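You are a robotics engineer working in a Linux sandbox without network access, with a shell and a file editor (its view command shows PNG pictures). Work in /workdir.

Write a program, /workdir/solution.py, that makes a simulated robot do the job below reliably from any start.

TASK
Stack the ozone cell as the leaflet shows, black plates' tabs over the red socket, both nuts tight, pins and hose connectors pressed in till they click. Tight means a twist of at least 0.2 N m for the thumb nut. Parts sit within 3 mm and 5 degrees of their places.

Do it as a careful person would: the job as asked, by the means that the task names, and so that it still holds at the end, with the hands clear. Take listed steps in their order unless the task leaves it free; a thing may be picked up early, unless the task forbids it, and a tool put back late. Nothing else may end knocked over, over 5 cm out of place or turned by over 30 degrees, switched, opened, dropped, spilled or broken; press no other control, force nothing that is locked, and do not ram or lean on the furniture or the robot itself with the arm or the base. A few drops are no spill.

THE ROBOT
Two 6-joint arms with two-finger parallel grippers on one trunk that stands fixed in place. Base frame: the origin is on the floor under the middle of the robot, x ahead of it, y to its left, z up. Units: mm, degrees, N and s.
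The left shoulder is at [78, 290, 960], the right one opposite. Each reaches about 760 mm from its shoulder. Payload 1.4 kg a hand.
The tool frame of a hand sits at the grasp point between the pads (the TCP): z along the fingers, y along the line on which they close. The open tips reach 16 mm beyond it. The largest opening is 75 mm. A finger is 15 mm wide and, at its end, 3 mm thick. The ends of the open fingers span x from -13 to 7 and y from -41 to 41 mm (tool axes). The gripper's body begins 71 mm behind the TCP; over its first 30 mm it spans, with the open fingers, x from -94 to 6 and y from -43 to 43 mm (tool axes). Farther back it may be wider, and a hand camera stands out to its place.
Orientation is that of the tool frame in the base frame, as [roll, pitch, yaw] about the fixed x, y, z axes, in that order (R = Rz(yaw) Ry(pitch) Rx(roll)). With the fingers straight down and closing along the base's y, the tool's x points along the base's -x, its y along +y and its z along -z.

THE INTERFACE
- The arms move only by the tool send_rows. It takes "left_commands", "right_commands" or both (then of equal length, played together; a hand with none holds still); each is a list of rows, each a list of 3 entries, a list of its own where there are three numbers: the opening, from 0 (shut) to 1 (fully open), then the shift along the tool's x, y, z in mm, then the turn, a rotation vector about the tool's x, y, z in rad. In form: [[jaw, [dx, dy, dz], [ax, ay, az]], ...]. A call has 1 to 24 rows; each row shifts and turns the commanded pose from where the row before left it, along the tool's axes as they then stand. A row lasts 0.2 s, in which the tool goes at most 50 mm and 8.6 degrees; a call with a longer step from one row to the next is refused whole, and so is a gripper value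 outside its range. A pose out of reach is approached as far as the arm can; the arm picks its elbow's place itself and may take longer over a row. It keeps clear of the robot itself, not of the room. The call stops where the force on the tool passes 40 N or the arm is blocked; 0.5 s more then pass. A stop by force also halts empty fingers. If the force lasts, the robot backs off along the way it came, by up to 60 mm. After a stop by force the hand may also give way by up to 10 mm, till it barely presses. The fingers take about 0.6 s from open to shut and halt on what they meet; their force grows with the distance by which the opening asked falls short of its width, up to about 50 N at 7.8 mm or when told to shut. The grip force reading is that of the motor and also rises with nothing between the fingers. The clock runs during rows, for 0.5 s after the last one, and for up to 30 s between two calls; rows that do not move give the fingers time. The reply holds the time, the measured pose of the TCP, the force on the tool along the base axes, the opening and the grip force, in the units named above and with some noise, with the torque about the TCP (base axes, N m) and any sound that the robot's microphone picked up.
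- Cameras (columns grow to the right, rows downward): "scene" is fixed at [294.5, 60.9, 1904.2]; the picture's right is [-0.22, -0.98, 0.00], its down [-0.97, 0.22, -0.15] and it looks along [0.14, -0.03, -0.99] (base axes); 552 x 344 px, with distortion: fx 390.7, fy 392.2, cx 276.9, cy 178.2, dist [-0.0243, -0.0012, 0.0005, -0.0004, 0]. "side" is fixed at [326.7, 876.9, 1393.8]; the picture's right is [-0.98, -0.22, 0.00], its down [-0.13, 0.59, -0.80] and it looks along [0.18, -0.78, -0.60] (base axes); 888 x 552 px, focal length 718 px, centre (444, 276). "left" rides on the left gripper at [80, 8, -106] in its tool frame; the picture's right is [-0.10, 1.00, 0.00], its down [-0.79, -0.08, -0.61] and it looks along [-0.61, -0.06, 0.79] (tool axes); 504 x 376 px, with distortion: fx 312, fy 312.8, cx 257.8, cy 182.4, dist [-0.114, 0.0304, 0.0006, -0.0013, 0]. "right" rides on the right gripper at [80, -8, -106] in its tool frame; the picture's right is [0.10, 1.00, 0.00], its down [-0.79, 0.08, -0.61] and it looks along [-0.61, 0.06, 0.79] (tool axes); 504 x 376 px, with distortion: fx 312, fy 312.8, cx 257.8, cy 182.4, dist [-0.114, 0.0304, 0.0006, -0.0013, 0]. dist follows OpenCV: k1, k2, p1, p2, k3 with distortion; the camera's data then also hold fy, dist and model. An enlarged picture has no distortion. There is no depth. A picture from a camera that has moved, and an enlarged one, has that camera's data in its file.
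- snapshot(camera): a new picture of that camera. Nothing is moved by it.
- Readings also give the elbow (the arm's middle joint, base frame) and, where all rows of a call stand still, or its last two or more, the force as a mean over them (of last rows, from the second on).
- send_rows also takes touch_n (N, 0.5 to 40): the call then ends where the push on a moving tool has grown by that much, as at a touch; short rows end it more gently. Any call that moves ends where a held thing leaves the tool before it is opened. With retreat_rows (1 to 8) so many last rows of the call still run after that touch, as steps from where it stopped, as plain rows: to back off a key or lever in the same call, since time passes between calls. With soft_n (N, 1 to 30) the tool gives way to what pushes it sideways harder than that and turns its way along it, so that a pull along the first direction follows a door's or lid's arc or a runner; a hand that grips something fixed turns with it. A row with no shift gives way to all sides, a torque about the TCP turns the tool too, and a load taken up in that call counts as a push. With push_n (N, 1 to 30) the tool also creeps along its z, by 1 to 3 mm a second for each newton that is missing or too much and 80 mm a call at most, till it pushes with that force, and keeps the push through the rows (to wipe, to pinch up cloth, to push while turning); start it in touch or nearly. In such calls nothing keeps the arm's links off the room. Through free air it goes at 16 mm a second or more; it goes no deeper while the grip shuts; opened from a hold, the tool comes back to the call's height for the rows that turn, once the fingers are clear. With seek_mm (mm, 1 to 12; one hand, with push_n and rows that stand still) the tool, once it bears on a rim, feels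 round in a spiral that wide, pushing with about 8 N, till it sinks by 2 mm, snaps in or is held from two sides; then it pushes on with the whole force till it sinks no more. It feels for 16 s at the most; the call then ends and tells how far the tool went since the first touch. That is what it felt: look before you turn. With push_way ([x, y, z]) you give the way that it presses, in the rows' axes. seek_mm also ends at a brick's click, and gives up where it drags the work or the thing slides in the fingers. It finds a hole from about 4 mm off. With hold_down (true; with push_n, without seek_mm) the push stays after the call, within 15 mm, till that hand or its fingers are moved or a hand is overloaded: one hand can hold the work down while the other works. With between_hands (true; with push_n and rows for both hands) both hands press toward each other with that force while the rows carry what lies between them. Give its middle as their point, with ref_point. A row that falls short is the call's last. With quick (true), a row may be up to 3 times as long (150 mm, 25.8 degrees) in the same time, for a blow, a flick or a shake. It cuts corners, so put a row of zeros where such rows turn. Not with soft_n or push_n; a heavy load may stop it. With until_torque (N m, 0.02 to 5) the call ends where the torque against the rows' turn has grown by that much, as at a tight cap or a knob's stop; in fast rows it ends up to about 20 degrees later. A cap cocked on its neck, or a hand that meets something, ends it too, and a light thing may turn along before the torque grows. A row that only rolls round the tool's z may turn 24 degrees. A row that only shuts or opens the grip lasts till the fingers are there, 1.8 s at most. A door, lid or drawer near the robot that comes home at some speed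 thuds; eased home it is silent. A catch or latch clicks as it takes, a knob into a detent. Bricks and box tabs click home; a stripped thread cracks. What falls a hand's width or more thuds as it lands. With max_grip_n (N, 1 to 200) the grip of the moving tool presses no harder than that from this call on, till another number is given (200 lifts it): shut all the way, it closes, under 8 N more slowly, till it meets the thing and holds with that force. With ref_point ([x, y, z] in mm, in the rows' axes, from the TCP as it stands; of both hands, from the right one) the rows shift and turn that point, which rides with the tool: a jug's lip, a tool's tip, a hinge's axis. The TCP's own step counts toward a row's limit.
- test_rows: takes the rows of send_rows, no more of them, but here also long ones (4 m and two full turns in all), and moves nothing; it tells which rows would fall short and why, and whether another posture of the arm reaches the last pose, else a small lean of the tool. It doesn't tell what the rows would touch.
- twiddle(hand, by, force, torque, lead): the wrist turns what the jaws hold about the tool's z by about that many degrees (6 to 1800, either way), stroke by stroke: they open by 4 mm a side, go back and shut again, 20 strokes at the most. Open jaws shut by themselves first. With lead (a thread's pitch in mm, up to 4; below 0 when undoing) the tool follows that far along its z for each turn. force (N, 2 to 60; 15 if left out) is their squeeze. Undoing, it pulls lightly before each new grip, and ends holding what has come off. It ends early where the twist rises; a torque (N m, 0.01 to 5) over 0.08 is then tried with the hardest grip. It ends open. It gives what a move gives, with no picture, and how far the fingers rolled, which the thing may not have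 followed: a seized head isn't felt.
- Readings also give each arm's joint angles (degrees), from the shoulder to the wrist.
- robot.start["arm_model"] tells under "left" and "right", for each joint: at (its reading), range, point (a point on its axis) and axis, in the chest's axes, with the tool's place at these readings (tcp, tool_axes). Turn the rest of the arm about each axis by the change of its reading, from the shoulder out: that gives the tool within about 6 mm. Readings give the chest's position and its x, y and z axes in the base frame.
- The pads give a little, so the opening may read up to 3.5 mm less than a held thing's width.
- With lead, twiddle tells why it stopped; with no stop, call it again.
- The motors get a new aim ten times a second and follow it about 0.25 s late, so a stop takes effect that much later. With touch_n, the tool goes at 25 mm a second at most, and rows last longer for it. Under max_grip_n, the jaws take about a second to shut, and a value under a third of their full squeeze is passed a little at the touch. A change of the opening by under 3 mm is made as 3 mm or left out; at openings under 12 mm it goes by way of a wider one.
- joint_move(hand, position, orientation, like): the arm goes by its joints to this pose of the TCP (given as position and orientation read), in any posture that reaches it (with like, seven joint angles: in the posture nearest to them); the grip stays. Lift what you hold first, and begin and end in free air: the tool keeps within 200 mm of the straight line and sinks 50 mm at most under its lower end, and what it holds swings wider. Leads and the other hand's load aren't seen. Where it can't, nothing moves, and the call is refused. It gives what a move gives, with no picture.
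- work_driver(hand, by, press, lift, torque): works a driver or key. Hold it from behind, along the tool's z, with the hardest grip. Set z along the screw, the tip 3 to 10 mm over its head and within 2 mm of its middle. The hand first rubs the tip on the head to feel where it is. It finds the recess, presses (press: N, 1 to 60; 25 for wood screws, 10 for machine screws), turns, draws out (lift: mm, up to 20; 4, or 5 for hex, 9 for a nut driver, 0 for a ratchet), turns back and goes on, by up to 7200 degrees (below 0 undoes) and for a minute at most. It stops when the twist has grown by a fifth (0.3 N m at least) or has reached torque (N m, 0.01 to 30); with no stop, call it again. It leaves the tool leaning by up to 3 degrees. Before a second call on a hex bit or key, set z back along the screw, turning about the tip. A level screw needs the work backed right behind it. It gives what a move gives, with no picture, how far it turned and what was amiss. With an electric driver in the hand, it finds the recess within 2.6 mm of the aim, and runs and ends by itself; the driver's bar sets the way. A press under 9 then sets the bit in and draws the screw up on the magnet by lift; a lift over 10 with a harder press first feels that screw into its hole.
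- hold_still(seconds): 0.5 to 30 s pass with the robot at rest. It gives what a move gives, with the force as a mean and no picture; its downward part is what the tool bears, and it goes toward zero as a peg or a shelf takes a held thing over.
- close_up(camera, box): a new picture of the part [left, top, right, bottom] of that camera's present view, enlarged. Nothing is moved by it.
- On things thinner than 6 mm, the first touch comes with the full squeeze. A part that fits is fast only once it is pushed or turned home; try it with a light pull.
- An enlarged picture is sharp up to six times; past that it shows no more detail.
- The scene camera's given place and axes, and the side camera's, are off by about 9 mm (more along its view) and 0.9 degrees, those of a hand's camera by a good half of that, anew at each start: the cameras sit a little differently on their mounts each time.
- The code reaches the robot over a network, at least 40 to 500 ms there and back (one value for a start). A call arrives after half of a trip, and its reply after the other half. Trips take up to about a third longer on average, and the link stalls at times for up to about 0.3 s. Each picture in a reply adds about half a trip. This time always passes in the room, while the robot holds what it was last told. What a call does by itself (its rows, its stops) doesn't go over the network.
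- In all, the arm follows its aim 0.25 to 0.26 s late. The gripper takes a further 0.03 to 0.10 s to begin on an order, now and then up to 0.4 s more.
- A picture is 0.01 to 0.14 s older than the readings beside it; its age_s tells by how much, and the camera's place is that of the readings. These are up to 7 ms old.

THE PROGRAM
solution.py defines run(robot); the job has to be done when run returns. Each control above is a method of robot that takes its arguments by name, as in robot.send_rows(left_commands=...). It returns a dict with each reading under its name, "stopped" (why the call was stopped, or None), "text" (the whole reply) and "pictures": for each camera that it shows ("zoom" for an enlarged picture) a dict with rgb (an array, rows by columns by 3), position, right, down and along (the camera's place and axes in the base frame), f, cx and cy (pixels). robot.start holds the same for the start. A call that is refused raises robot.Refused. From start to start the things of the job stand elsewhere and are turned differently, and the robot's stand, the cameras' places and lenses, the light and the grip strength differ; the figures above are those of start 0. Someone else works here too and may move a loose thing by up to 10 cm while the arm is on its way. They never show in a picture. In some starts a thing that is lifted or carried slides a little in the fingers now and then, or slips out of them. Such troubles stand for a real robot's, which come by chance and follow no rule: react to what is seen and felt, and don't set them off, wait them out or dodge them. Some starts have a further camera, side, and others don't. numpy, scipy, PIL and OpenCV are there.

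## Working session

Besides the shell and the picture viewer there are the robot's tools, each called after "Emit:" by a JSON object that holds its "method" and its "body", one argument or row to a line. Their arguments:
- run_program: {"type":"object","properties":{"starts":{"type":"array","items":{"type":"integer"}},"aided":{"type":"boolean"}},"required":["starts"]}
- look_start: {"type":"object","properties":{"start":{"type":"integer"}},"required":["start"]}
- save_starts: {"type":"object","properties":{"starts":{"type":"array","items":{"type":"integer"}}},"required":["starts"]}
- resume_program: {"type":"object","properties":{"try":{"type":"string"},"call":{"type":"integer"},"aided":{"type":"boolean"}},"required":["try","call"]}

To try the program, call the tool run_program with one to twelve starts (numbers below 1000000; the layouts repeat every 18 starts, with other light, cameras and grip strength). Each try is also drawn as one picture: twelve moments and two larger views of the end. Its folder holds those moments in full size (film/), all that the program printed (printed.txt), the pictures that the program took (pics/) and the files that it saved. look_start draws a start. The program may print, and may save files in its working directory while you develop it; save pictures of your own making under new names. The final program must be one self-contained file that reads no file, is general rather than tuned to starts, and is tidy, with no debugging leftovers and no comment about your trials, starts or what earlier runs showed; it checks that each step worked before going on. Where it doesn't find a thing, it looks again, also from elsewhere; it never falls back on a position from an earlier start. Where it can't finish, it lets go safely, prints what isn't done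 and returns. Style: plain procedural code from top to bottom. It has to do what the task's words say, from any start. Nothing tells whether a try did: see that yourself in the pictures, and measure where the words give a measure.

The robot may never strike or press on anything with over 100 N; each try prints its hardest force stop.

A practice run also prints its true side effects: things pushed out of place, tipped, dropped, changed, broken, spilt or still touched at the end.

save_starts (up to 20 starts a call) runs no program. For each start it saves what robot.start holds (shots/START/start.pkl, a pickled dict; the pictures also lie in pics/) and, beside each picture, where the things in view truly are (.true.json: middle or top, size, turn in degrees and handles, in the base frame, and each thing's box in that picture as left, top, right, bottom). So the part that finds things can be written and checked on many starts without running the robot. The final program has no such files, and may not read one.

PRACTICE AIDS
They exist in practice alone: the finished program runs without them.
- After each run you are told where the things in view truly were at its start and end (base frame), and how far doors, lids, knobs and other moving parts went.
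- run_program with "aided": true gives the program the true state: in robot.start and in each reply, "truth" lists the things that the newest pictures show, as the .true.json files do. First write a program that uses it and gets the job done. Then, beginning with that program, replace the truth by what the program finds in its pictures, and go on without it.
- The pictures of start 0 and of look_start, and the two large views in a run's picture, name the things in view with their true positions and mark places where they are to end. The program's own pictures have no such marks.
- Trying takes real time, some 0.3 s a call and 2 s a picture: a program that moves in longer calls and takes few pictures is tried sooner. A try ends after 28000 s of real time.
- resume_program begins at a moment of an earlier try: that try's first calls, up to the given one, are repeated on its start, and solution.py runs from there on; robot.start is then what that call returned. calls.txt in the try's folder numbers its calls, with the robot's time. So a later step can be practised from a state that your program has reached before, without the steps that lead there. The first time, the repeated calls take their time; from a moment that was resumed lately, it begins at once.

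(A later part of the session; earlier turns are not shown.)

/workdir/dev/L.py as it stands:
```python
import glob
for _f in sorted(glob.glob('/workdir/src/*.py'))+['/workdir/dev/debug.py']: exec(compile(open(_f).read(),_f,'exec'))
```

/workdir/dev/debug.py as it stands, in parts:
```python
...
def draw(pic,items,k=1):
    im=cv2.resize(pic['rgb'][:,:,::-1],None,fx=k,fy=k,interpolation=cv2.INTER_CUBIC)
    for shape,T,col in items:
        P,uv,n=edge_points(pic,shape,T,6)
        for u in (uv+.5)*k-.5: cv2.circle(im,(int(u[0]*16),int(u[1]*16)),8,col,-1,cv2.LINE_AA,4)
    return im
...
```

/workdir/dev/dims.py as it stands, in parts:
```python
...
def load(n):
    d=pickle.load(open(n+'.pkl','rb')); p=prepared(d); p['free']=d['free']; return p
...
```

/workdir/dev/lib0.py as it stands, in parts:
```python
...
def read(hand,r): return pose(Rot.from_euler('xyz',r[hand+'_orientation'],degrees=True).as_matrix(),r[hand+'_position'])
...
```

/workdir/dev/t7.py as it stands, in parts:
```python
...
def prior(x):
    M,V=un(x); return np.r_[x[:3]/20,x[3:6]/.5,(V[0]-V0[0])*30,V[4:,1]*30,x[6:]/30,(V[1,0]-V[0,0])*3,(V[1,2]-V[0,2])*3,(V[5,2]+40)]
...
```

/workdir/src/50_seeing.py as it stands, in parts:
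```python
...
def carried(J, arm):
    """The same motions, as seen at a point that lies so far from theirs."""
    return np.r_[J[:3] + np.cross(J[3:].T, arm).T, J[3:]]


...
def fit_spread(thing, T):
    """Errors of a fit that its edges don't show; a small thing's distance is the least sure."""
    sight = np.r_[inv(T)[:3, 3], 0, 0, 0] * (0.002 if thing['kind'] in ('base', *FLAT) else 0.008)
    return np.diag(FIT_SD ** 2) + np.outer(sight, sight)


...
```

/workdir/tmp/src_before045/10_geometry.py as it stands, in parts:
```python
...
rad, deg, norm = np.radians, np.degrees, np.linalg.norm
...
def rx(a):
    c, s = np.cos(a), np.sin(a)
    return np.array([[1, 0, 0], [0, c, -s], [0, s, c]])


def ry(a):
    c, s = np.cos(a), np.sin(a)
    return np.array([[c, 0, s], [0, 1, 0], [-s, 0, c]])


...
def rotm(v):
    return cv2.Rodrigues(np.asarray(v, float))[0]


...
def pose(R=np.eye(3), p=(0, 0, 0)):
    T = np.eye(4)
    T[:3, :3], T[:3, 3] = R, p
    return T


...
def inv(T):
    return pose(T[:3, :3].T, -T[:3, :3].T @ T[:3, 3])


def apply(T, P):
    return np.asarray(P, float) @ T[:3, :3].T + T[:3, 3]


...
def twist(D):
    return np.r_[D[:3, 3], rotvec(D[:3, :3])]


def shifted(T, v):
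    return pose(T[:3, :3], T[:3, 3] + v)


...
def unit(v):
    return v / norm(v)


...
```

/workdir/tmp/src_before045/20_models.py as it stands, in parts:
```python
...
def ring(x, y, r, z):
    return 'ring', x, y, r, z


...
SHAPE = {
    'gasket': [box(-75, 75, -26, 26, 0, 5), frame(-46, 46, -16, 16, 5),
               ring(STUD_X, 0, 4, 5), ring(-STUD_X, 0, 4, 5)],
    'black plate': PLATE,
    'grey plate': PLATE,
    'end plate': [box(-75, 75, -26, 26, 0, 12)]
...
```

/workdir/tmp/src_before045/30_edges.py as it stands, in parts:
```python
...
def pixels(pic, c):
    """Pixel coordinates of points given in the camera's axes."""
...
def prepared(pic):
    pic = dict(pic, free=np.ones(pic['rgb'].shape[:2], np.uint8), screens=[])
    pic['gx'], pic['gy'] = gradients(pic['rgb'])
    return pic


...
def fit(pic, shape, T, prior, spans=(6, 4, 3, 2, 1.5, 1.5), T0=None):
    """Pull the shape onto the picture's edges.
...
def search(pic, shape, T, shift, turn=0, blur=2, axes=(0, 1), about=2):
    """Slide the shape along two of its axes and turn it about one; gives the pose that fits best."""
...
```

```bash
cd /workdir && python3 - <<'E'
import pickle,cv2,numpy as np
t=[]
for n in ('p1052','p1064','p1099','p1131'):
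    d=pickle.load(open(f'runs/045_start76/{n}.pkl','rb')); im=d['rgb'][:,:,::-1]
    t.append(cv2.resize(im[90:330,140:380],None,fx=2,fy=2,interpolation=cv2.INTER_CUBIC))
cv2.imwrite('tmp/a.png',np.vstack([np.hstack(t[:2]),np.hstack(t[2:])]))
E
ls runs/045_start76/film; grep -n "connector" runs/045_start76/log.txt | head -30 | cut -c1-170
```

```text
00_0s.png
01_79s.png
02_139s.png
03_281s.png
04_443s.png
05_725s.png
06_899s.png
07_1236s.png
08_1523s.png
09_2037s.png
10_2328s.png
11_2655s.png
339:887 inspect connector (0.61 0.39 0.55 0.34 0.17 0.18) [273.2 -2.9 747.9] [-1. 0.2 0. ] <p887>
340:894 inspect connector (0.00 0.00 -0.06 -0.06 0.52 0.43) [463.2 -256. 750.6] [0.8 -0.5 -0. ] <p894>
341:894 move connector [463.2 -256. 750.6] r[w16 41/-15>45/0 d0]@330,74,748
342:899 look connector (0.83 308 2.09) [463.1 -257.5 749.7] <p899>
344:902 TROUBLE the fingers do not get down beside the connector
347:916 move connector [463.1 -257.5 749.7] r[w16 43/-15>45/0 d0]@330,74,748
348:921 look connector (0.84 297 0.54) [463.2 -257.7 749.5] <p921>
350:925 TROUBLE the fingers do not get down beside the connector
353:940 move connector [463.2 -257.7 749.5] r[w16 30/0>30/0 d0]@330,-15,748
354:946 look connector (0.73 339 0.38) [463.2 -257.6 749.3] <p946>
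357:956 held connector (0.71 0.71) 435 [0.2 -0.1 -0.4 -0.3 0.3 -0.3] 14.4
359:961 move connector [328.8 -16.3 748. ] l[w16 50/0>-40/0 d0]
360:971 look connector (0.61 254 2.32) [327. -18.6 747.9] <p971>
363:984 held connector (0.55 0.55) 328 [0. 0.1 0.3 0.3 -0.3 0.2] 14.0
372:994 held connector (0.57 0.57) 305 [-0. 0. 0.1 0.1 -0.4 0.1] 14.0
388:1009 move connector [273.3 -3. 748. ] r[w16 -35/0>-35/0 d0]@320,23,748
389:1018 look connector (0.58 363 1.62) [272.6 -2.9 748. ] <p1018>
392:1028 held connector (0.74 0.74) 444 [0.9 0.1 -0.5 0.1 -0.2 -0.1] 14.4
394:1034 move connector [319.4 25.6 748. ] r[w16 45/0>-45/0 d0]
395:1039 look connector (0.57 263 6.35) [325.1 28. 747.8] <p1039>
398:1052 held connector (0.47 0.51) 319 [1.3 -0.1 -2.9 -1.5 8.2 -0.7] 14.0
407:1064 held connector (0.48 0.49) 306 [0.3 -0.1 -0.5 -0.2 0.3 -0.2] 14.0
428:1091 held connector (0.49 0.49) 306 [0.1 -0. -0.2 -0.1 0. -0.1] 14.0
434:1099 held connector (0.52 0.52) 307 [0.3 -0. -0.5 -0.2 0.1 -0.1] 14.0
454:1131 held connector (0.52 0.52) 301 [0.2 0. -0.2 -0. 0.2 -0. ] 14.0
460:1145 held connector (0.49 0.49) 298 [0.4 -0. -0.5 0.1 -0.1 0. ] 14.0
474:1166 held connector (0.50 0.50) 298 [0.1 -0. -0. 0.1 0.1 0. ] 14.0
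```

View /workdir/tmp/a.png

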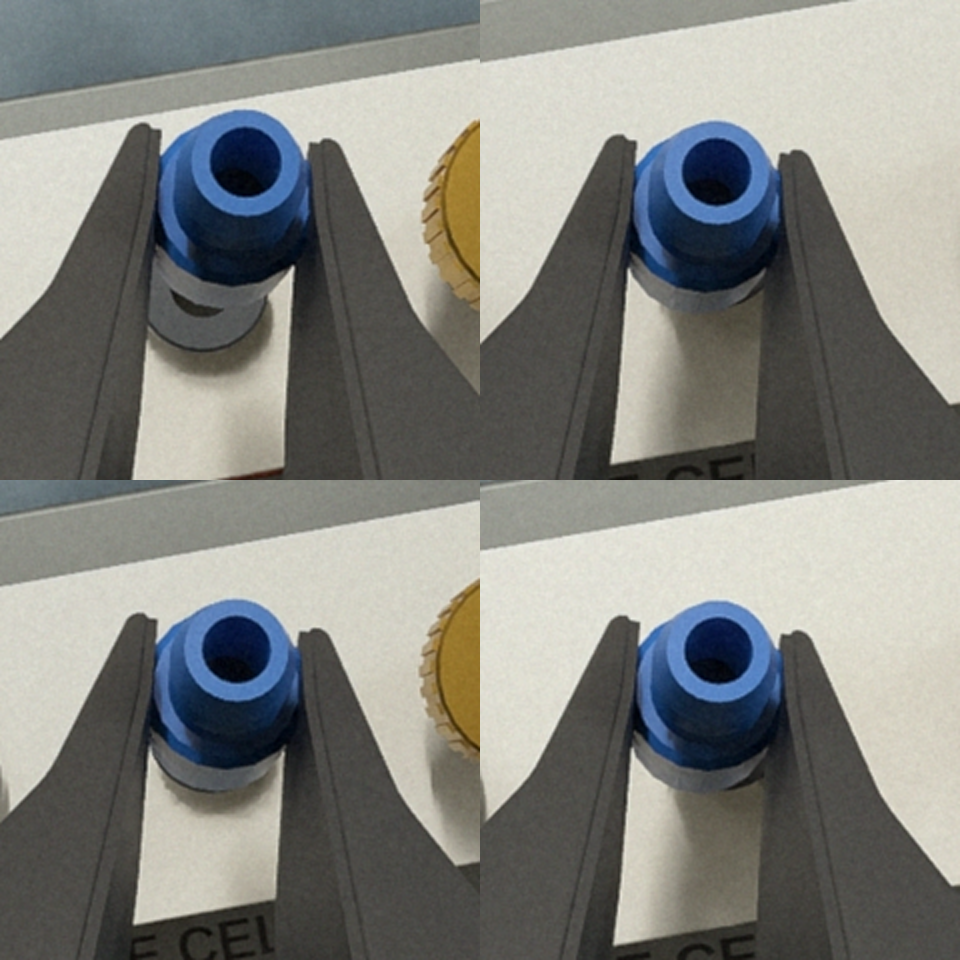

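View /workdir/runs/045_start76/film/11_2655s.png

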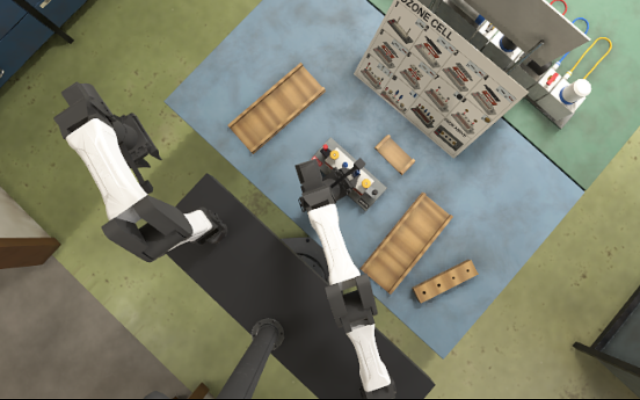

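```bash
cd /workdir && cat > dev/c3.py <<'E'
exec(open('/workdir/dev/L.py').read())
import sys
tiles=[]
for run,name in [('runs/045_start76','p1052'),('runs/045_start76','p1099'),('runs/045_start76','p984')]:
    d=pickle.load(open(f'{run}/{name}.pkl','rb')); free=d['free']; pic=prepared(d); pic['free']=free
    T=min([T for k,T in d['things'] if k=='connector'],key=lambda T:norm(pixels(d,apply(T,[0,0,23]))-[252,150]))
    print(name,'f',pic['f'],'dist',norm(T[:3,3]),'angle',deg(np.arccos(abs(unit(apply(T,[0,0,23]))@T[:3,2]))), 'in tool',apply(d['mount']@T,[0,0,24]))
    top=apply(T,[0,0,47.5]); sight=unit(top); R=[]
    for s in (-8,-4,0,4,8,12,16):
      for a in (-12,-6,0,6,12):
        U0=pose(p=top+sight*s)@pose(rx(rad(a)))@pose(p=-top)@T
        U,share,count,H=fit(pic,SHAPE['connector'],U0,[5,5,5,0.1,0.1,0.01],spans=(5,4,3,2,1.5,1.5))
        R.append((share,count,s,a,U))
    R.sort(key=lambda r:-r[0])
    for r in R[:6]: print('%.2f'%r[0],*r[1:4],twist(inv(T)@r[4])*[1,1,1,57,57,57],apply(d['mount']@r[4],[0,0,24]))
    pic['screens']=[]
    tiles.append(np.hstack([draw(pic,[(SHAPE['connector'],U,(0,255,0))],2.5)[225:725,400:900] for U in (T,R[0][4])]))
cv2.imwrite('tmp/a.png',np.vstack(tiles[:2]))
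E
python3 dev/c3.py
```

```text
p1052 f 671.8 dist 148.42537667214089 angle 4.650291552839072 in tool [4.4 0.1 8.2]
0.55 273 16 -6 [ -4.5   1.1 -12.8   2.    8.2  -0.3] [-4.3  0.2 18. ]
0.53 315 4 0 [ 0.  -0.1  1.1 -0.4 -0.3  0. ] [ 5.  -0.   7.3]
0.53 317 0 0 [ 0.1 -0.1  1.4 -0.4 -0.4  0. ] [ 5.2 -0.   7. ]
0.52 316 -4 0 [ 0.2 -0.1  1.6 -0.3 -0.7 -0. ] [ 5.3 -0.1  6.9]
0.49 279 16 6 [  5.3  -0.3 -15.5   0.4  -3.3   0.2] [-1.8  1.  23. ]
0.48 276 -8 0 [ 0.3  0.   4.4 -0.1 -0.9 -0. ] [ 6.9 -0.1  4.6]
p1099 f 644.5 dist 146.9776611808813 angle 4.159817132813055 in tool [ 5.2 -0.1  7. ]
0.53 313 8 0 [-0.1  0.1 -0.8  0.1  0.2 -0. ] [ 4.7 -0.1  7.7]
0.53 306 4 0 [-0.  0.  0. -0.  0.  0.] [ 5.2 -0.1  7. ]
0.52 306 0 0 [-0.  -0.   0.1 -0.  -0.   0. ] [ 5.3 -0.1  6.9]
0.47 249 -8 -6 [-6.3 -0.   6.3 -0.   6.8 -0.1] [ 6.1 -0.3  0. ]
0.46 251 -4 -6 [-5.2 -0.8  5.2 -0.8  5.7 -0.1] [6.  0.2 1.2]
0.44 262 -4 0 [ 0.1  0.2  2.9  0.3 -0.4  0. ] [ 6.9 -0.2  4.7]
p984 f 737.7 dist 164.0147393366609 angle 7.72370890840509 in tool [ 0.5  0.  13.2]
0.55 306 -4 0 [-0.1  0.1 -0.2  0.2  0.3 -0. ] [ 0.4  0.  13.3]
0.55 308 0 0 [-0.1  0.1 -0.2  0.2  0.2 -0. ] [ 0.4  0.  13.4]
0.54 309 4 0 [-0.1  0.1 -0.4  0.2  0.3 -0. ] [ 0.3  0.  13.5]
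0.52 308 -8 0 [-0.4 -0.3  0.9 -0.1  0.5 -0. ] [ 1.   0.3 12.4]
0.50 255 12 6 [ 6.8  2.9 -4.3  3.3 -7.4 -0.1] [ 0.4 -1.5 19. ]
0.50 270 16 -6 [-2.6  2.6 -3.6  3.   3.8  0.2] [-2.6 -1.3 15.3]
```

View /workdir/tmp/a.png

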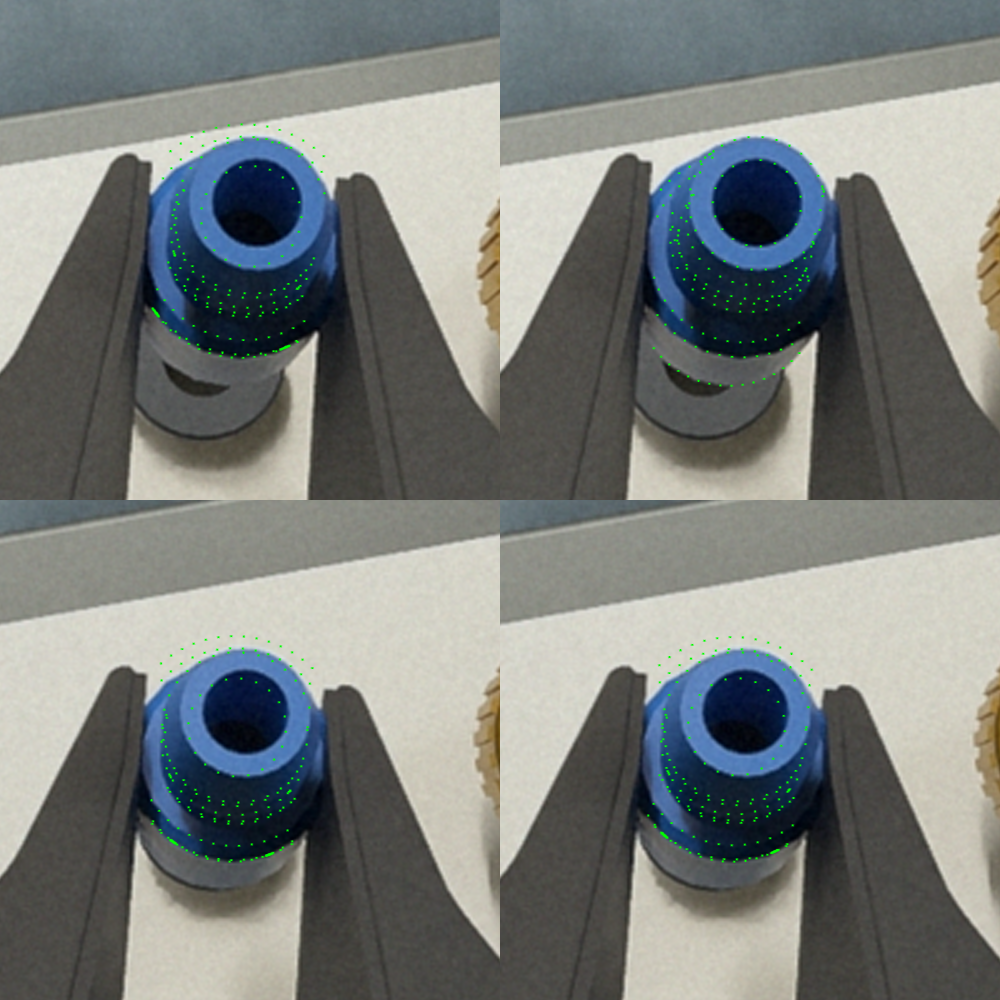

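```bash
cd /workdir && cat > dev/c4.py <<'E'
exec(open('/workdir/dev/L.py').read())
import re,os,sys
from multiprocessing import Pool
OLD=SHAPE['connector'][:9]; NEW=OLD+[ring(0,0,3,47.5),ring(0,0,4.6,47.5)]*2
cases=[]
for f in sorted(glob.glob('runs/04[25]_start*/log.txt')):
    L=open(f).read().split('\n')
    for i,l in enumerate(L):
        if 'held connector' in l and i+2<len(L) and ' over ' in L[i+2]:
            cases.append((os.path.dirname(f),re.search(r'<(p\d+)>',L[i+1]).group(1)))
def one(c):
    run,name=c
    d=pickle.load(open(f'{run}/{name}.pkl','rb')); free=d['free']; pic=prepared(d); pic['free']=free
    M=d['mount']; T=min([T for k,T in d['things'] if k=='connector'],key=lambda T:norm(apply(M@T,[0,0,24])))
    ang=deg(np.arccos(abs(unit(apply(T,[0,0,23]))@T[:3,2]))); out='%s %s ang %2d |'%(run[5:],name,ang)
    slides = [pose(p=ry(a) @ [r, 0, 0]) for r in (3, 7) for a in np.arange(6) * np.pi / 3]
    slips=[np.eye(4)]+[pose(ry(rad(a))) for a in (-8, 8, -18, 18)] + slides
    G0=M@T
    for shape in (OLD,NEW):
        for off in (-6,6):
            G=G0@pose(p=(0,0,off)); T0=inv(M)@G
            J=np.kron(np.eye(2),G[:3,:3].T)@carried(np.eye(6),G[:3,3]); prior=np.linalg.inv(J@np.diag(np.square([3.1,.9,3.1,.03,.1,.02]))@J.T+fit_spread({'kind':'connector'},T0))
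            best=(0,)
            for slip in slips:
                U,share,count,H=fit(pic,shape,T0@inv(G)@slip@G,prior,spans=(9,6,4,3,2,1.5,1.5),T0=T0)
                miss=twist(inv(T0)@U); best=max(best,(share-0.01*miss@prior@miss,share,U),key=lambda b:b[0])
            e=twist(inv(T)@best[2]); out+=' %.2f(%.1f %.1f)'%(best[1],norm(e[:2]),e[2])
        out+=' |'
    return out
cv2.setNumThreads(1)
with Pool(os.cpu_count()) as p:
    for r in p.map(one,cases): print(r)
E
nproc; time OMP_NUM_THREADS=1 OPENBLAS_NUM_THREADS=1 python3 dev/c4.py
```

```text
2
042_start54 p974 ang 74 | 0.65(0.0 -0.0) 0.64(0.0 0.0) | 0.58(0.0 -0.0) 0.58(0.0 0.0) |
042_start54 p1093 ang 86 | 0.64(0.3 0.0) 0.64(0.2 0.0) | 0.56(0.0 0.2) 0.52(1.7 -0.1) |
042_start55 p840 ang 14 | 0.44(4.7 -0.2) 0.37(1.1 8.1) | 0.39(4.7 -0.1) 0.32(1.5 9.2) |
042_start58 p809 ang 80 | 0.62(0.0 -0.0) 0.62(0.1 -0.0) | 0.55(0.1 -0.0) 0.55(0.1 -0.0) |
042_start61 p921 ang 86 | 0.54(0.4 -0.0) 0.55(0.3 -0.0) | 0.50(0.2 -0.0) 0.51(0.1 -0.0) |
042_start61 p1098 ang 11 | 0.55(5.6 -2.4) 0.51(4.3 3.6) | 0.65(3.6 -1.5) 0.40(3.9 3.1) |
042_start61 p1154 ang 10 | 0.53(5.2 -1.7) 0.46(0.4 2.5) | 0.41(0.8 1.0) 0.38(0.8 2.6) |
042_start62 p857 ang 16 | 0.59(0.1 -0.5) 0.47(4.1 2.0) | 0.72(0.1 -0.7) 0.71(0.2 -0.5) |
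042_start62 p910 ang 22 | 0.63(0.1 -0.4) 0.63(0.0 -0.1) | 0.72(0.1 -0.5) 0.72(0.1 -0.4) |
042_start63 p1006 ang 33 | 0.61(0.3 -0.6) 0.58(0.9 2.1) | 0.30(2.4 -6.6) 0.36(7.6 4.8) |
042_start63 p1101 ang  7 | 0.58(3.5 -0.8) 0.59(0.1 0.2) | 0.68(0.1 -3.0) 0.69(0.1 -1.4) |
042_start65 p879 ang 63 | 0.68(0.0 0.0) 0.69(0.1 0.0) | 0.63(0.2 0.1) 0.63(0.3 0.1) |
042_start65 p963 ang 11 | 0.53(4.7 0.6) 0.41(0.4 4.1) | 0.54(6.1 1.3) 0.38(2.6 11.0) |
042_start66 p1034 ang 86 | 0.63(0.1 -0.0) 0.63(0.1 -0.0) | 0.55(0.2 -0.0) 0.55(0.2 -0.0) |
042_start66 p1146 ang 13 | 0.36(4.5 -0.4) 0.40(3.5 9.8) | 0.56(2.9 -1.8) 0.33(2.7 10.2) |
042_start67 p893 ang 68 | 0.62(0.1 -0.0) 0.61(0.1 -0.0) | 0.60(1.7 -0.5) 0.61(1.4 -0.4) |
042_start67 p1066 ang 80 | 0.60(0.0 -0.0) 0.60(0.0 0.0) | 0.53(0.0 0.0) 0.53(0.0 -0.0) |
042_start67 p1152 ang 87 | 0.54(0.1 0.0) 0.54(0.1 0.0) | 0.48(1.2 -0.2) 0.48(1.1 -0.1) |
042_start67 p1203 ang 10 | 0.53(3.9 -2.0) 0.63(0.1 1.1) | 0.65(3.8 -1.6) 0.44(4.6 8.4) |
042_start68 p930 ang 30 | 0.64(0.2 -0.5) 0.63(0.1 -0.2) | 0.75(0.3 -0.7) 0.75(0.2 -0.6) |
042_start68 p1022 ang  6 | 0.65(0.0 -0.5) 0.48(0.8 6.4) | 0.70(0.1 -3.6) 0.49(0.4 3.8) |
042_start71 p886 ang 74 | 0.65(0.1 -0.0) 0.64(0.0 -0.0) | 0.56(0.1 -0.0) 0.54(0.2 -0.0) |
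042_start71 p943 ang 30 | 0.67(0.4 -0.8) 0.66(0.3 -0.5) | 0.77(0.4 -0.9) 0.77(0.3 -0.8) |
045_start75 p1017 ang 11 | 0.54(4.9 0.4) 0.47(3.4 11.1) | 0.44(4.8 0.6) 0.39(3.4 11.5) |
045_start75 p1076 ang  9 | 0.56(3.8 0.1) 0.63(0.2 0.9) | 0.60(4.8 -0.3) 0.55(0.3 1.4) |
045_start76 p984 ang  7 | 0.55(0.1 -0.5) 0.42(1.2 6.5) | 0.62(0.4 -3.8) 0.51(0.1 1.7) |
045_start76 p1052 ang  4 | 0.59(4.5 -9.8) 0.46(0.3 5.3) | 0.68(4.7 -12.7) 0.49(0.3 4.5) |
045_start77 p1005 ang 84 | 0.55(0.0 0.0) 0.55(0.0 0.0) | 0.49(0.0 -0.0) 0.47(0.2 -0.0) |
045_start77 p1104 ang 13 | 0.44(4.8 0.2) 0.42(1.9 6.7) | 0.38(4.8 0.3) 0.61(3.5 -2.6) |
045_start78 p988 ang 78 | 0.63(0.1 0.0) 0.62(0.2 0.0) | 0.61(0.1 -0.0) 0.57(1.4 -0.3) |
045_start78 p1094 ang 11 | 0.51(4.5 -1.2) 0.63(0.2 0.8) | 0.60(6.9 1.0) 0.60(0.2 0.9) |
045_start79 p994 ang 88 | 0.55(0.3 -0.0) 0.53(0.2 -0.1) | 0.44(1.4 -0.3) 0.47(0.9 -0.3) |
045_start79 p1125 ang 11 | 0.48(4.2 0.4) 0.40(3.2 9.9) | 0.44(7.3 -3.1) 0.32(1.4 11.1) |
045_start82 p989 ang 14 | 0.44(4.9 -2.6) 0.53(4.5 1.5) | 0.61(4.8 -2.5) 0.66(4.8 1.5) |
045_start82 p1057 ang 78 | 0.64(0.1 0.0) 0.63(0.1 0.0) | 0.56(0.1 0.0) 0.56(0.1 0.0) |
045_start83 p964 ang  5 | 0.62(0.0 -1.8) 0.47(0.7 6.6) | 0.69(0.3 -3.4) 0.48(0.5 6.5) |
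045_start83 p1009 ang 26 | 0.59(0.5 -1.3) 0.60(0.4 -1.0) | 0.71(0.5 -1.4) 0.71(0.5 -1.3) |
045_start84 p1007 ang 88 | 0.50(0.1 -0.0) 0.50(0.1 -0.0) | 0.52(0.9 -0.2) 0.49(0.8 -0.2) |
045_start84 p1111 ang 10 | 0.54(4.0 -1.7) 0.54(0.2 2.1) | 0.68(4.0 -1.5) 0.48(0.3 4.1) |
045_start87 p1006 ang  6 | 0.61(0.1 0.0) 0.45(0.8 6.8) | 0.68(0.2 -2.9) 0.48(0.3 5.5) |
045_start87 p1060 ang 86 | 0.65(0.5 -0.0) 0.65(0.7 -0.1) | 0.50(1.2 -0.1) 0.53(1.0 -0.1) |
045_start88 p814 ang 86 | 0.48(0.1 -0.0) 0.47(0.1 -0.0) | 0.53(0.1 -0.0) 0.51(0.2 -0.0) |
045_start88 p891 ang 86 | 0.50(0.8 0.2) 0.51(1.5 0.0) | 0.53(1.9 0.0) 0.54(1.6 0.0) |
real	0m34.097s
user	1m1.123s
sys	0m0.116s
```

```bash
cd /workdir && cat > dev/c5.py <<'E'
exec(open('/workdir/dev/L.py').read())
import re,os,sys
from multiprocessing import Pool
OLD=SHAPE['connector'][:9]
FACE=[ring(0,0,3,47.5),ring(0,0,4.6,47.5)]
cases=[]
for f in sorted(glob.glob('runs/04[25]_start*/log.txt')):
    L=open(f).read().split('\n')
    for i,l in enumerate(L):
        if 'held connector' in l and i+2<len(L) and ' over ' in L[i+2]:
            lands=[]
            for x in L[i+3:]:
                if ' left ' in x and 'TEXT' not in x or 'TROUBLE' in x: break
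                m=re.search(r'land \d+ \S+ \S+ \S+ \[(\S+) +(\S+) +(\S+?) ?\]',x)
                if m: lands.append('%.1f,%.1f,%.1f'%tuple(map(float,m.groups())))
            cases.append((os.path.dirname(f),re.search(r'<(p\d+)>',L[i+1]).group(1),lands))
def one(c):
    run,name,lands=c
    d=pickle.load(open(f'{run}/{name}.pkl','rb')); free=d['free']; pic=prepared(d); pic['free']=free
    M=d['mount']; T=min([T for k,T in d['things'] if k=='connector'],key=lambda T:norm(apply(M@T,[0,0,24])))
    ang=deg(np.arccos(abs(unit(apply(T,[0,0,23]))@T[:3,2]))); out='%s %s ang %2d |'%(run[5:],name,ang)
    if ang>45: return None
    G0=M@T; t0=time.time()
    for off in (-6,6):
        G=G0@pose(p=(0,0,off)); T0=inv(M)@G
        J=np.kron(np.eye(2),G[:3,:3].T)@carried(np.eye(6),G[:3,3]); prior=np.linalg.inv(J@np.diag(np.square([3.1,.9,3.1,.03,.1,.02]))@J.T+fit_spread({'kind':'connector'},T0))
        top=apply(T0,[0,0,47.5])
        fits=[fit(pic,FACE,search(pic,FACE,shifted(T0,unit(top)*k),9,blur=1)[0],[5,5,5,.002,.002,.002],spans=(3,2,1.5,1.5)) for k in range(-12,13,6)]
        U,fs=max(fits,key=lambda f:f[1]*np.trace(f[3][:2,:2]))[:2]
        pivot=apply(U,[0,0,47.5]); R=[]
        for a in rad(np.arange(-20,21,2.5)):
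            V,share,count,H=fit(pic,OLD,pose(p=pivot)@pose(rotm(M[1,:3]*a))@pose(p=-pivot)@U,prior,spans=(2,1.5,1.5),T0=T0)
            miss=twist(inv(T0)@V); R.append((share-0.01*miss@prior@miss,share,V))
        best=max(R,key=lambda b:b[0]); e=twist(inv(T)@best[2]); out+=' f%.2f z%.1f %.2f(%.1f %.1f)'%(fs,(inv(T)@np.r_[pivot,1])[2]-47.5,best[1],norm(e[:2]),e[2])
    pic['screens']=[]; im=draw(pic,[(OLD,best[2],(0,255,0))],1.5); u,v=(pixels(pic,apply(best[2],[0,0,35]))*1.5).astype(int).clip(100,460)
    return out+' | %.1fs '%(time.time()-t0)+' '.join(lands[:4]), im[v-100:v+100,u-100:u+100]
cv2.setNumThreads(1)
with Pool(2) as p: R=[r for r in p.map(one,cases) if r]
for r in R: print(r[0])
t=[r[1] for r in R]; t+=[t[0]*0]*(-len(t)%6)
cv2.imwrite('tmp/a.png',np.vstack([np.hstack(t[i:i+6]) for i in range(0,len(t),6)]))
E
time OMP_NUM_THREADS=1 OPENBLAS_NUM_THREADS=1 python3 dev/c5.py
```

```text
042_start55 p840 ang 14 | f0.96 z-1.9 0.56(0.6 -1.8) f0.96 z-2.1 0.62(0.2 -0.6) | 0.5s 20.4,0.2,75.0
042_start61 p1098 ang 11 | f0.95 z-3.2 0.58(0.2 -2.6) f0.95 z-3.2 0.64(0.0 0.5) | 0.5s 
042_start61 p1154 ang 10 | f0.95 z-3.0 0.58(0.2 -2.5) f0.95 z-3.0 0.61(0.2 0.3) | 0.4s -19.7,-0.7,73.4
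042_start62 p857 ang 16 | f0.97 z-0.8 0.61(0.1 -0.6) f0.97 z-0.8 0.60(0.1 -0.2) | 0.4s 19.7,0.0,73.3
042_start62 p910 ang 22 | f0.95 z-1.0 0.62(0.1 -0.5) f0.95 z-1.0 0.63(0.0 -0.1) | 0.5s -20.9,0.9,73.2 -21.3,0.1,72.4 -20.4,-0.2,72.7
042_start63 p1006 ang 33 | f0.99 z-1.0 0.61(0.3 -0.5) f0.99 z-1.1 0.63(0.2 -0.4) | 0.5s 19.2,1.8,73.0 20.5,0.8,73.5
042_start63 p1101 ang  7 | f0.96 z-3.1 0.59(0.1 -2.9) f0.96 z-3.0 0.60(0.1 -0.4) | 0.4s -17.8,1.4,72.8 -18.8,0.6,73.1
042_start65 p963 ang 11 | f0.94 z-2.2 0.55(0.5 -2.0) f0.94 z-2.2 0.62(0.3 1.2) | 0.5s -19.8,1.6,74.0 -19.5,1.1,72.7
042_start66 p1146 ang 13 | f0.88 z-1.4 0.55(0.2 -1.1) f0.85 z-1.2 0.58(0.1 -0.3) | 0.5s -19.0,-0.3,70.2
042_start67 p1203 ang 10 | f0.94 z-3.1 0.60(0.2 -2.8) f0.94 z-3.1 0.64(0.2 -2.0) | 0.4s -19.4,0.2,74.2 -18.0,-0.5,75.3 -19.3,-0.0,74.9
042_start68 p930 ang 30 | f0.99 z-1.1 0.64(0.2 -0.5) f0.99 z-1.0 0.64(0.1 -0.3) | 0.5s 19.9,1.6,72.1 20.3,1.0,73.5
042_start68 p1022 ang  6 | f0.97 z-4.1 0.57(0.2 -3.8) f0.97 z-4.1 0.66(0.0 -0.8) | 0.5s -19.2,0.6,73.0
042_start71 p943 ang 30 | f1.00 z-1.1 0.67(0.4 -0.8) f1.00 z-1.2 0.67(0.3 -0.5) | 0.5s -20.9,1.3,72.9 -20.0,1.2,75.1
045_start75 p1017 ang 11 | f0.96 z-0.8 0.57(3.3 0.2) f0.96 z-0.7 0.55(1.4 -0.3) | 0.5s 21.7,0.6,73.8
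045_start75 p1076 ang  9 | f0.93 z-2.5 0.63(0.1 -1.7) f0.93 z-2.4 0.66(0.1 -0.3) | 0.4s -20.5,-0.8,75.1
045_start76 p984 ang  7 | f0.87 z-3.6 0.46(3.6 -3.0) f0.87 z-3.6 0.53(0.1 -1.7) | 0.4s 21.1,0.3,73.8 20.5,-0.6,74.2
045_start76 p1052 ang  4 | f0.96 z-14.6 0.48(1.9 -13.3) f0.43 z11.3 0.38(2.1 11.2) | 0.4s -19.1,-2.1,82.2 -18.2,-1.4,82.9 -19.1,-2.0,82.6 -18.2,-0.8,82.6
045_start77 p1104 ang 13 | f0.94 z-4.6 0.61(0.6 -4.6) f0.94 z-4.9 0.65(0.5 -3.5) | 0.4s -20.7,0.4,73.2
045_start78 p1094 ang 11 | f0.94 z-3.2 0.62(0.1 -2.7) f0.94 z-3.2 0.66(0.0 -1.3) | 0.4s -20.5,-0.1,72.2
045_start79 p1125 ang 11 | f0.93 z-3.1 0.59(0.4 -2.9) f0.93 z-3.1 0.64(0.3 -1.9) | 0.4s -21.8,0.8,74.0 -21.5,0.8,75.3 -20.3,0.3,73.1
045_start82 p989 ang 14 | f0.96 z-1.6 0.57(0.1 -1.3) f0.96 z-1.6 0.61(0.1 -0.5) | 0.4s 21.9,1.3,72.4 22.2,1.6,71.7 21.8,1.0,72.2 21.3,0.4,73.0
045_start83 p964 ang  5 | f0.94 z-3.9 0.58(0.0 -2.6) f0.94 z-3.9 0.62(0.0 -1.3) | 0.4s 21.2,0.9,72.7
045_start83 p1009 ang 26 | f1.00 z-1.9 0.60(0.5 -1.3) f0.99 z-1.8 0.60(0.4 -1.0) | 0.5s -19.7,0.6,71.8
045_start84 p1111 ang 10 | f0.95 z-3.0 0.59(0.5 -2.8) f0.95 z-2.9 0.63(0.1 -0.6) | 0.5s -18.8,0.4,72.7
045_start87 p1006 ang  6 | f0.99 z-2.9 0.54(0.2 -2.8) f0.99 z-2.9 0.56(0.1 -1.9) | 0.5s 21.6,1.6,71.8
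real	0m6.263s
user	0m11.519s
sys	0m0.458s
```

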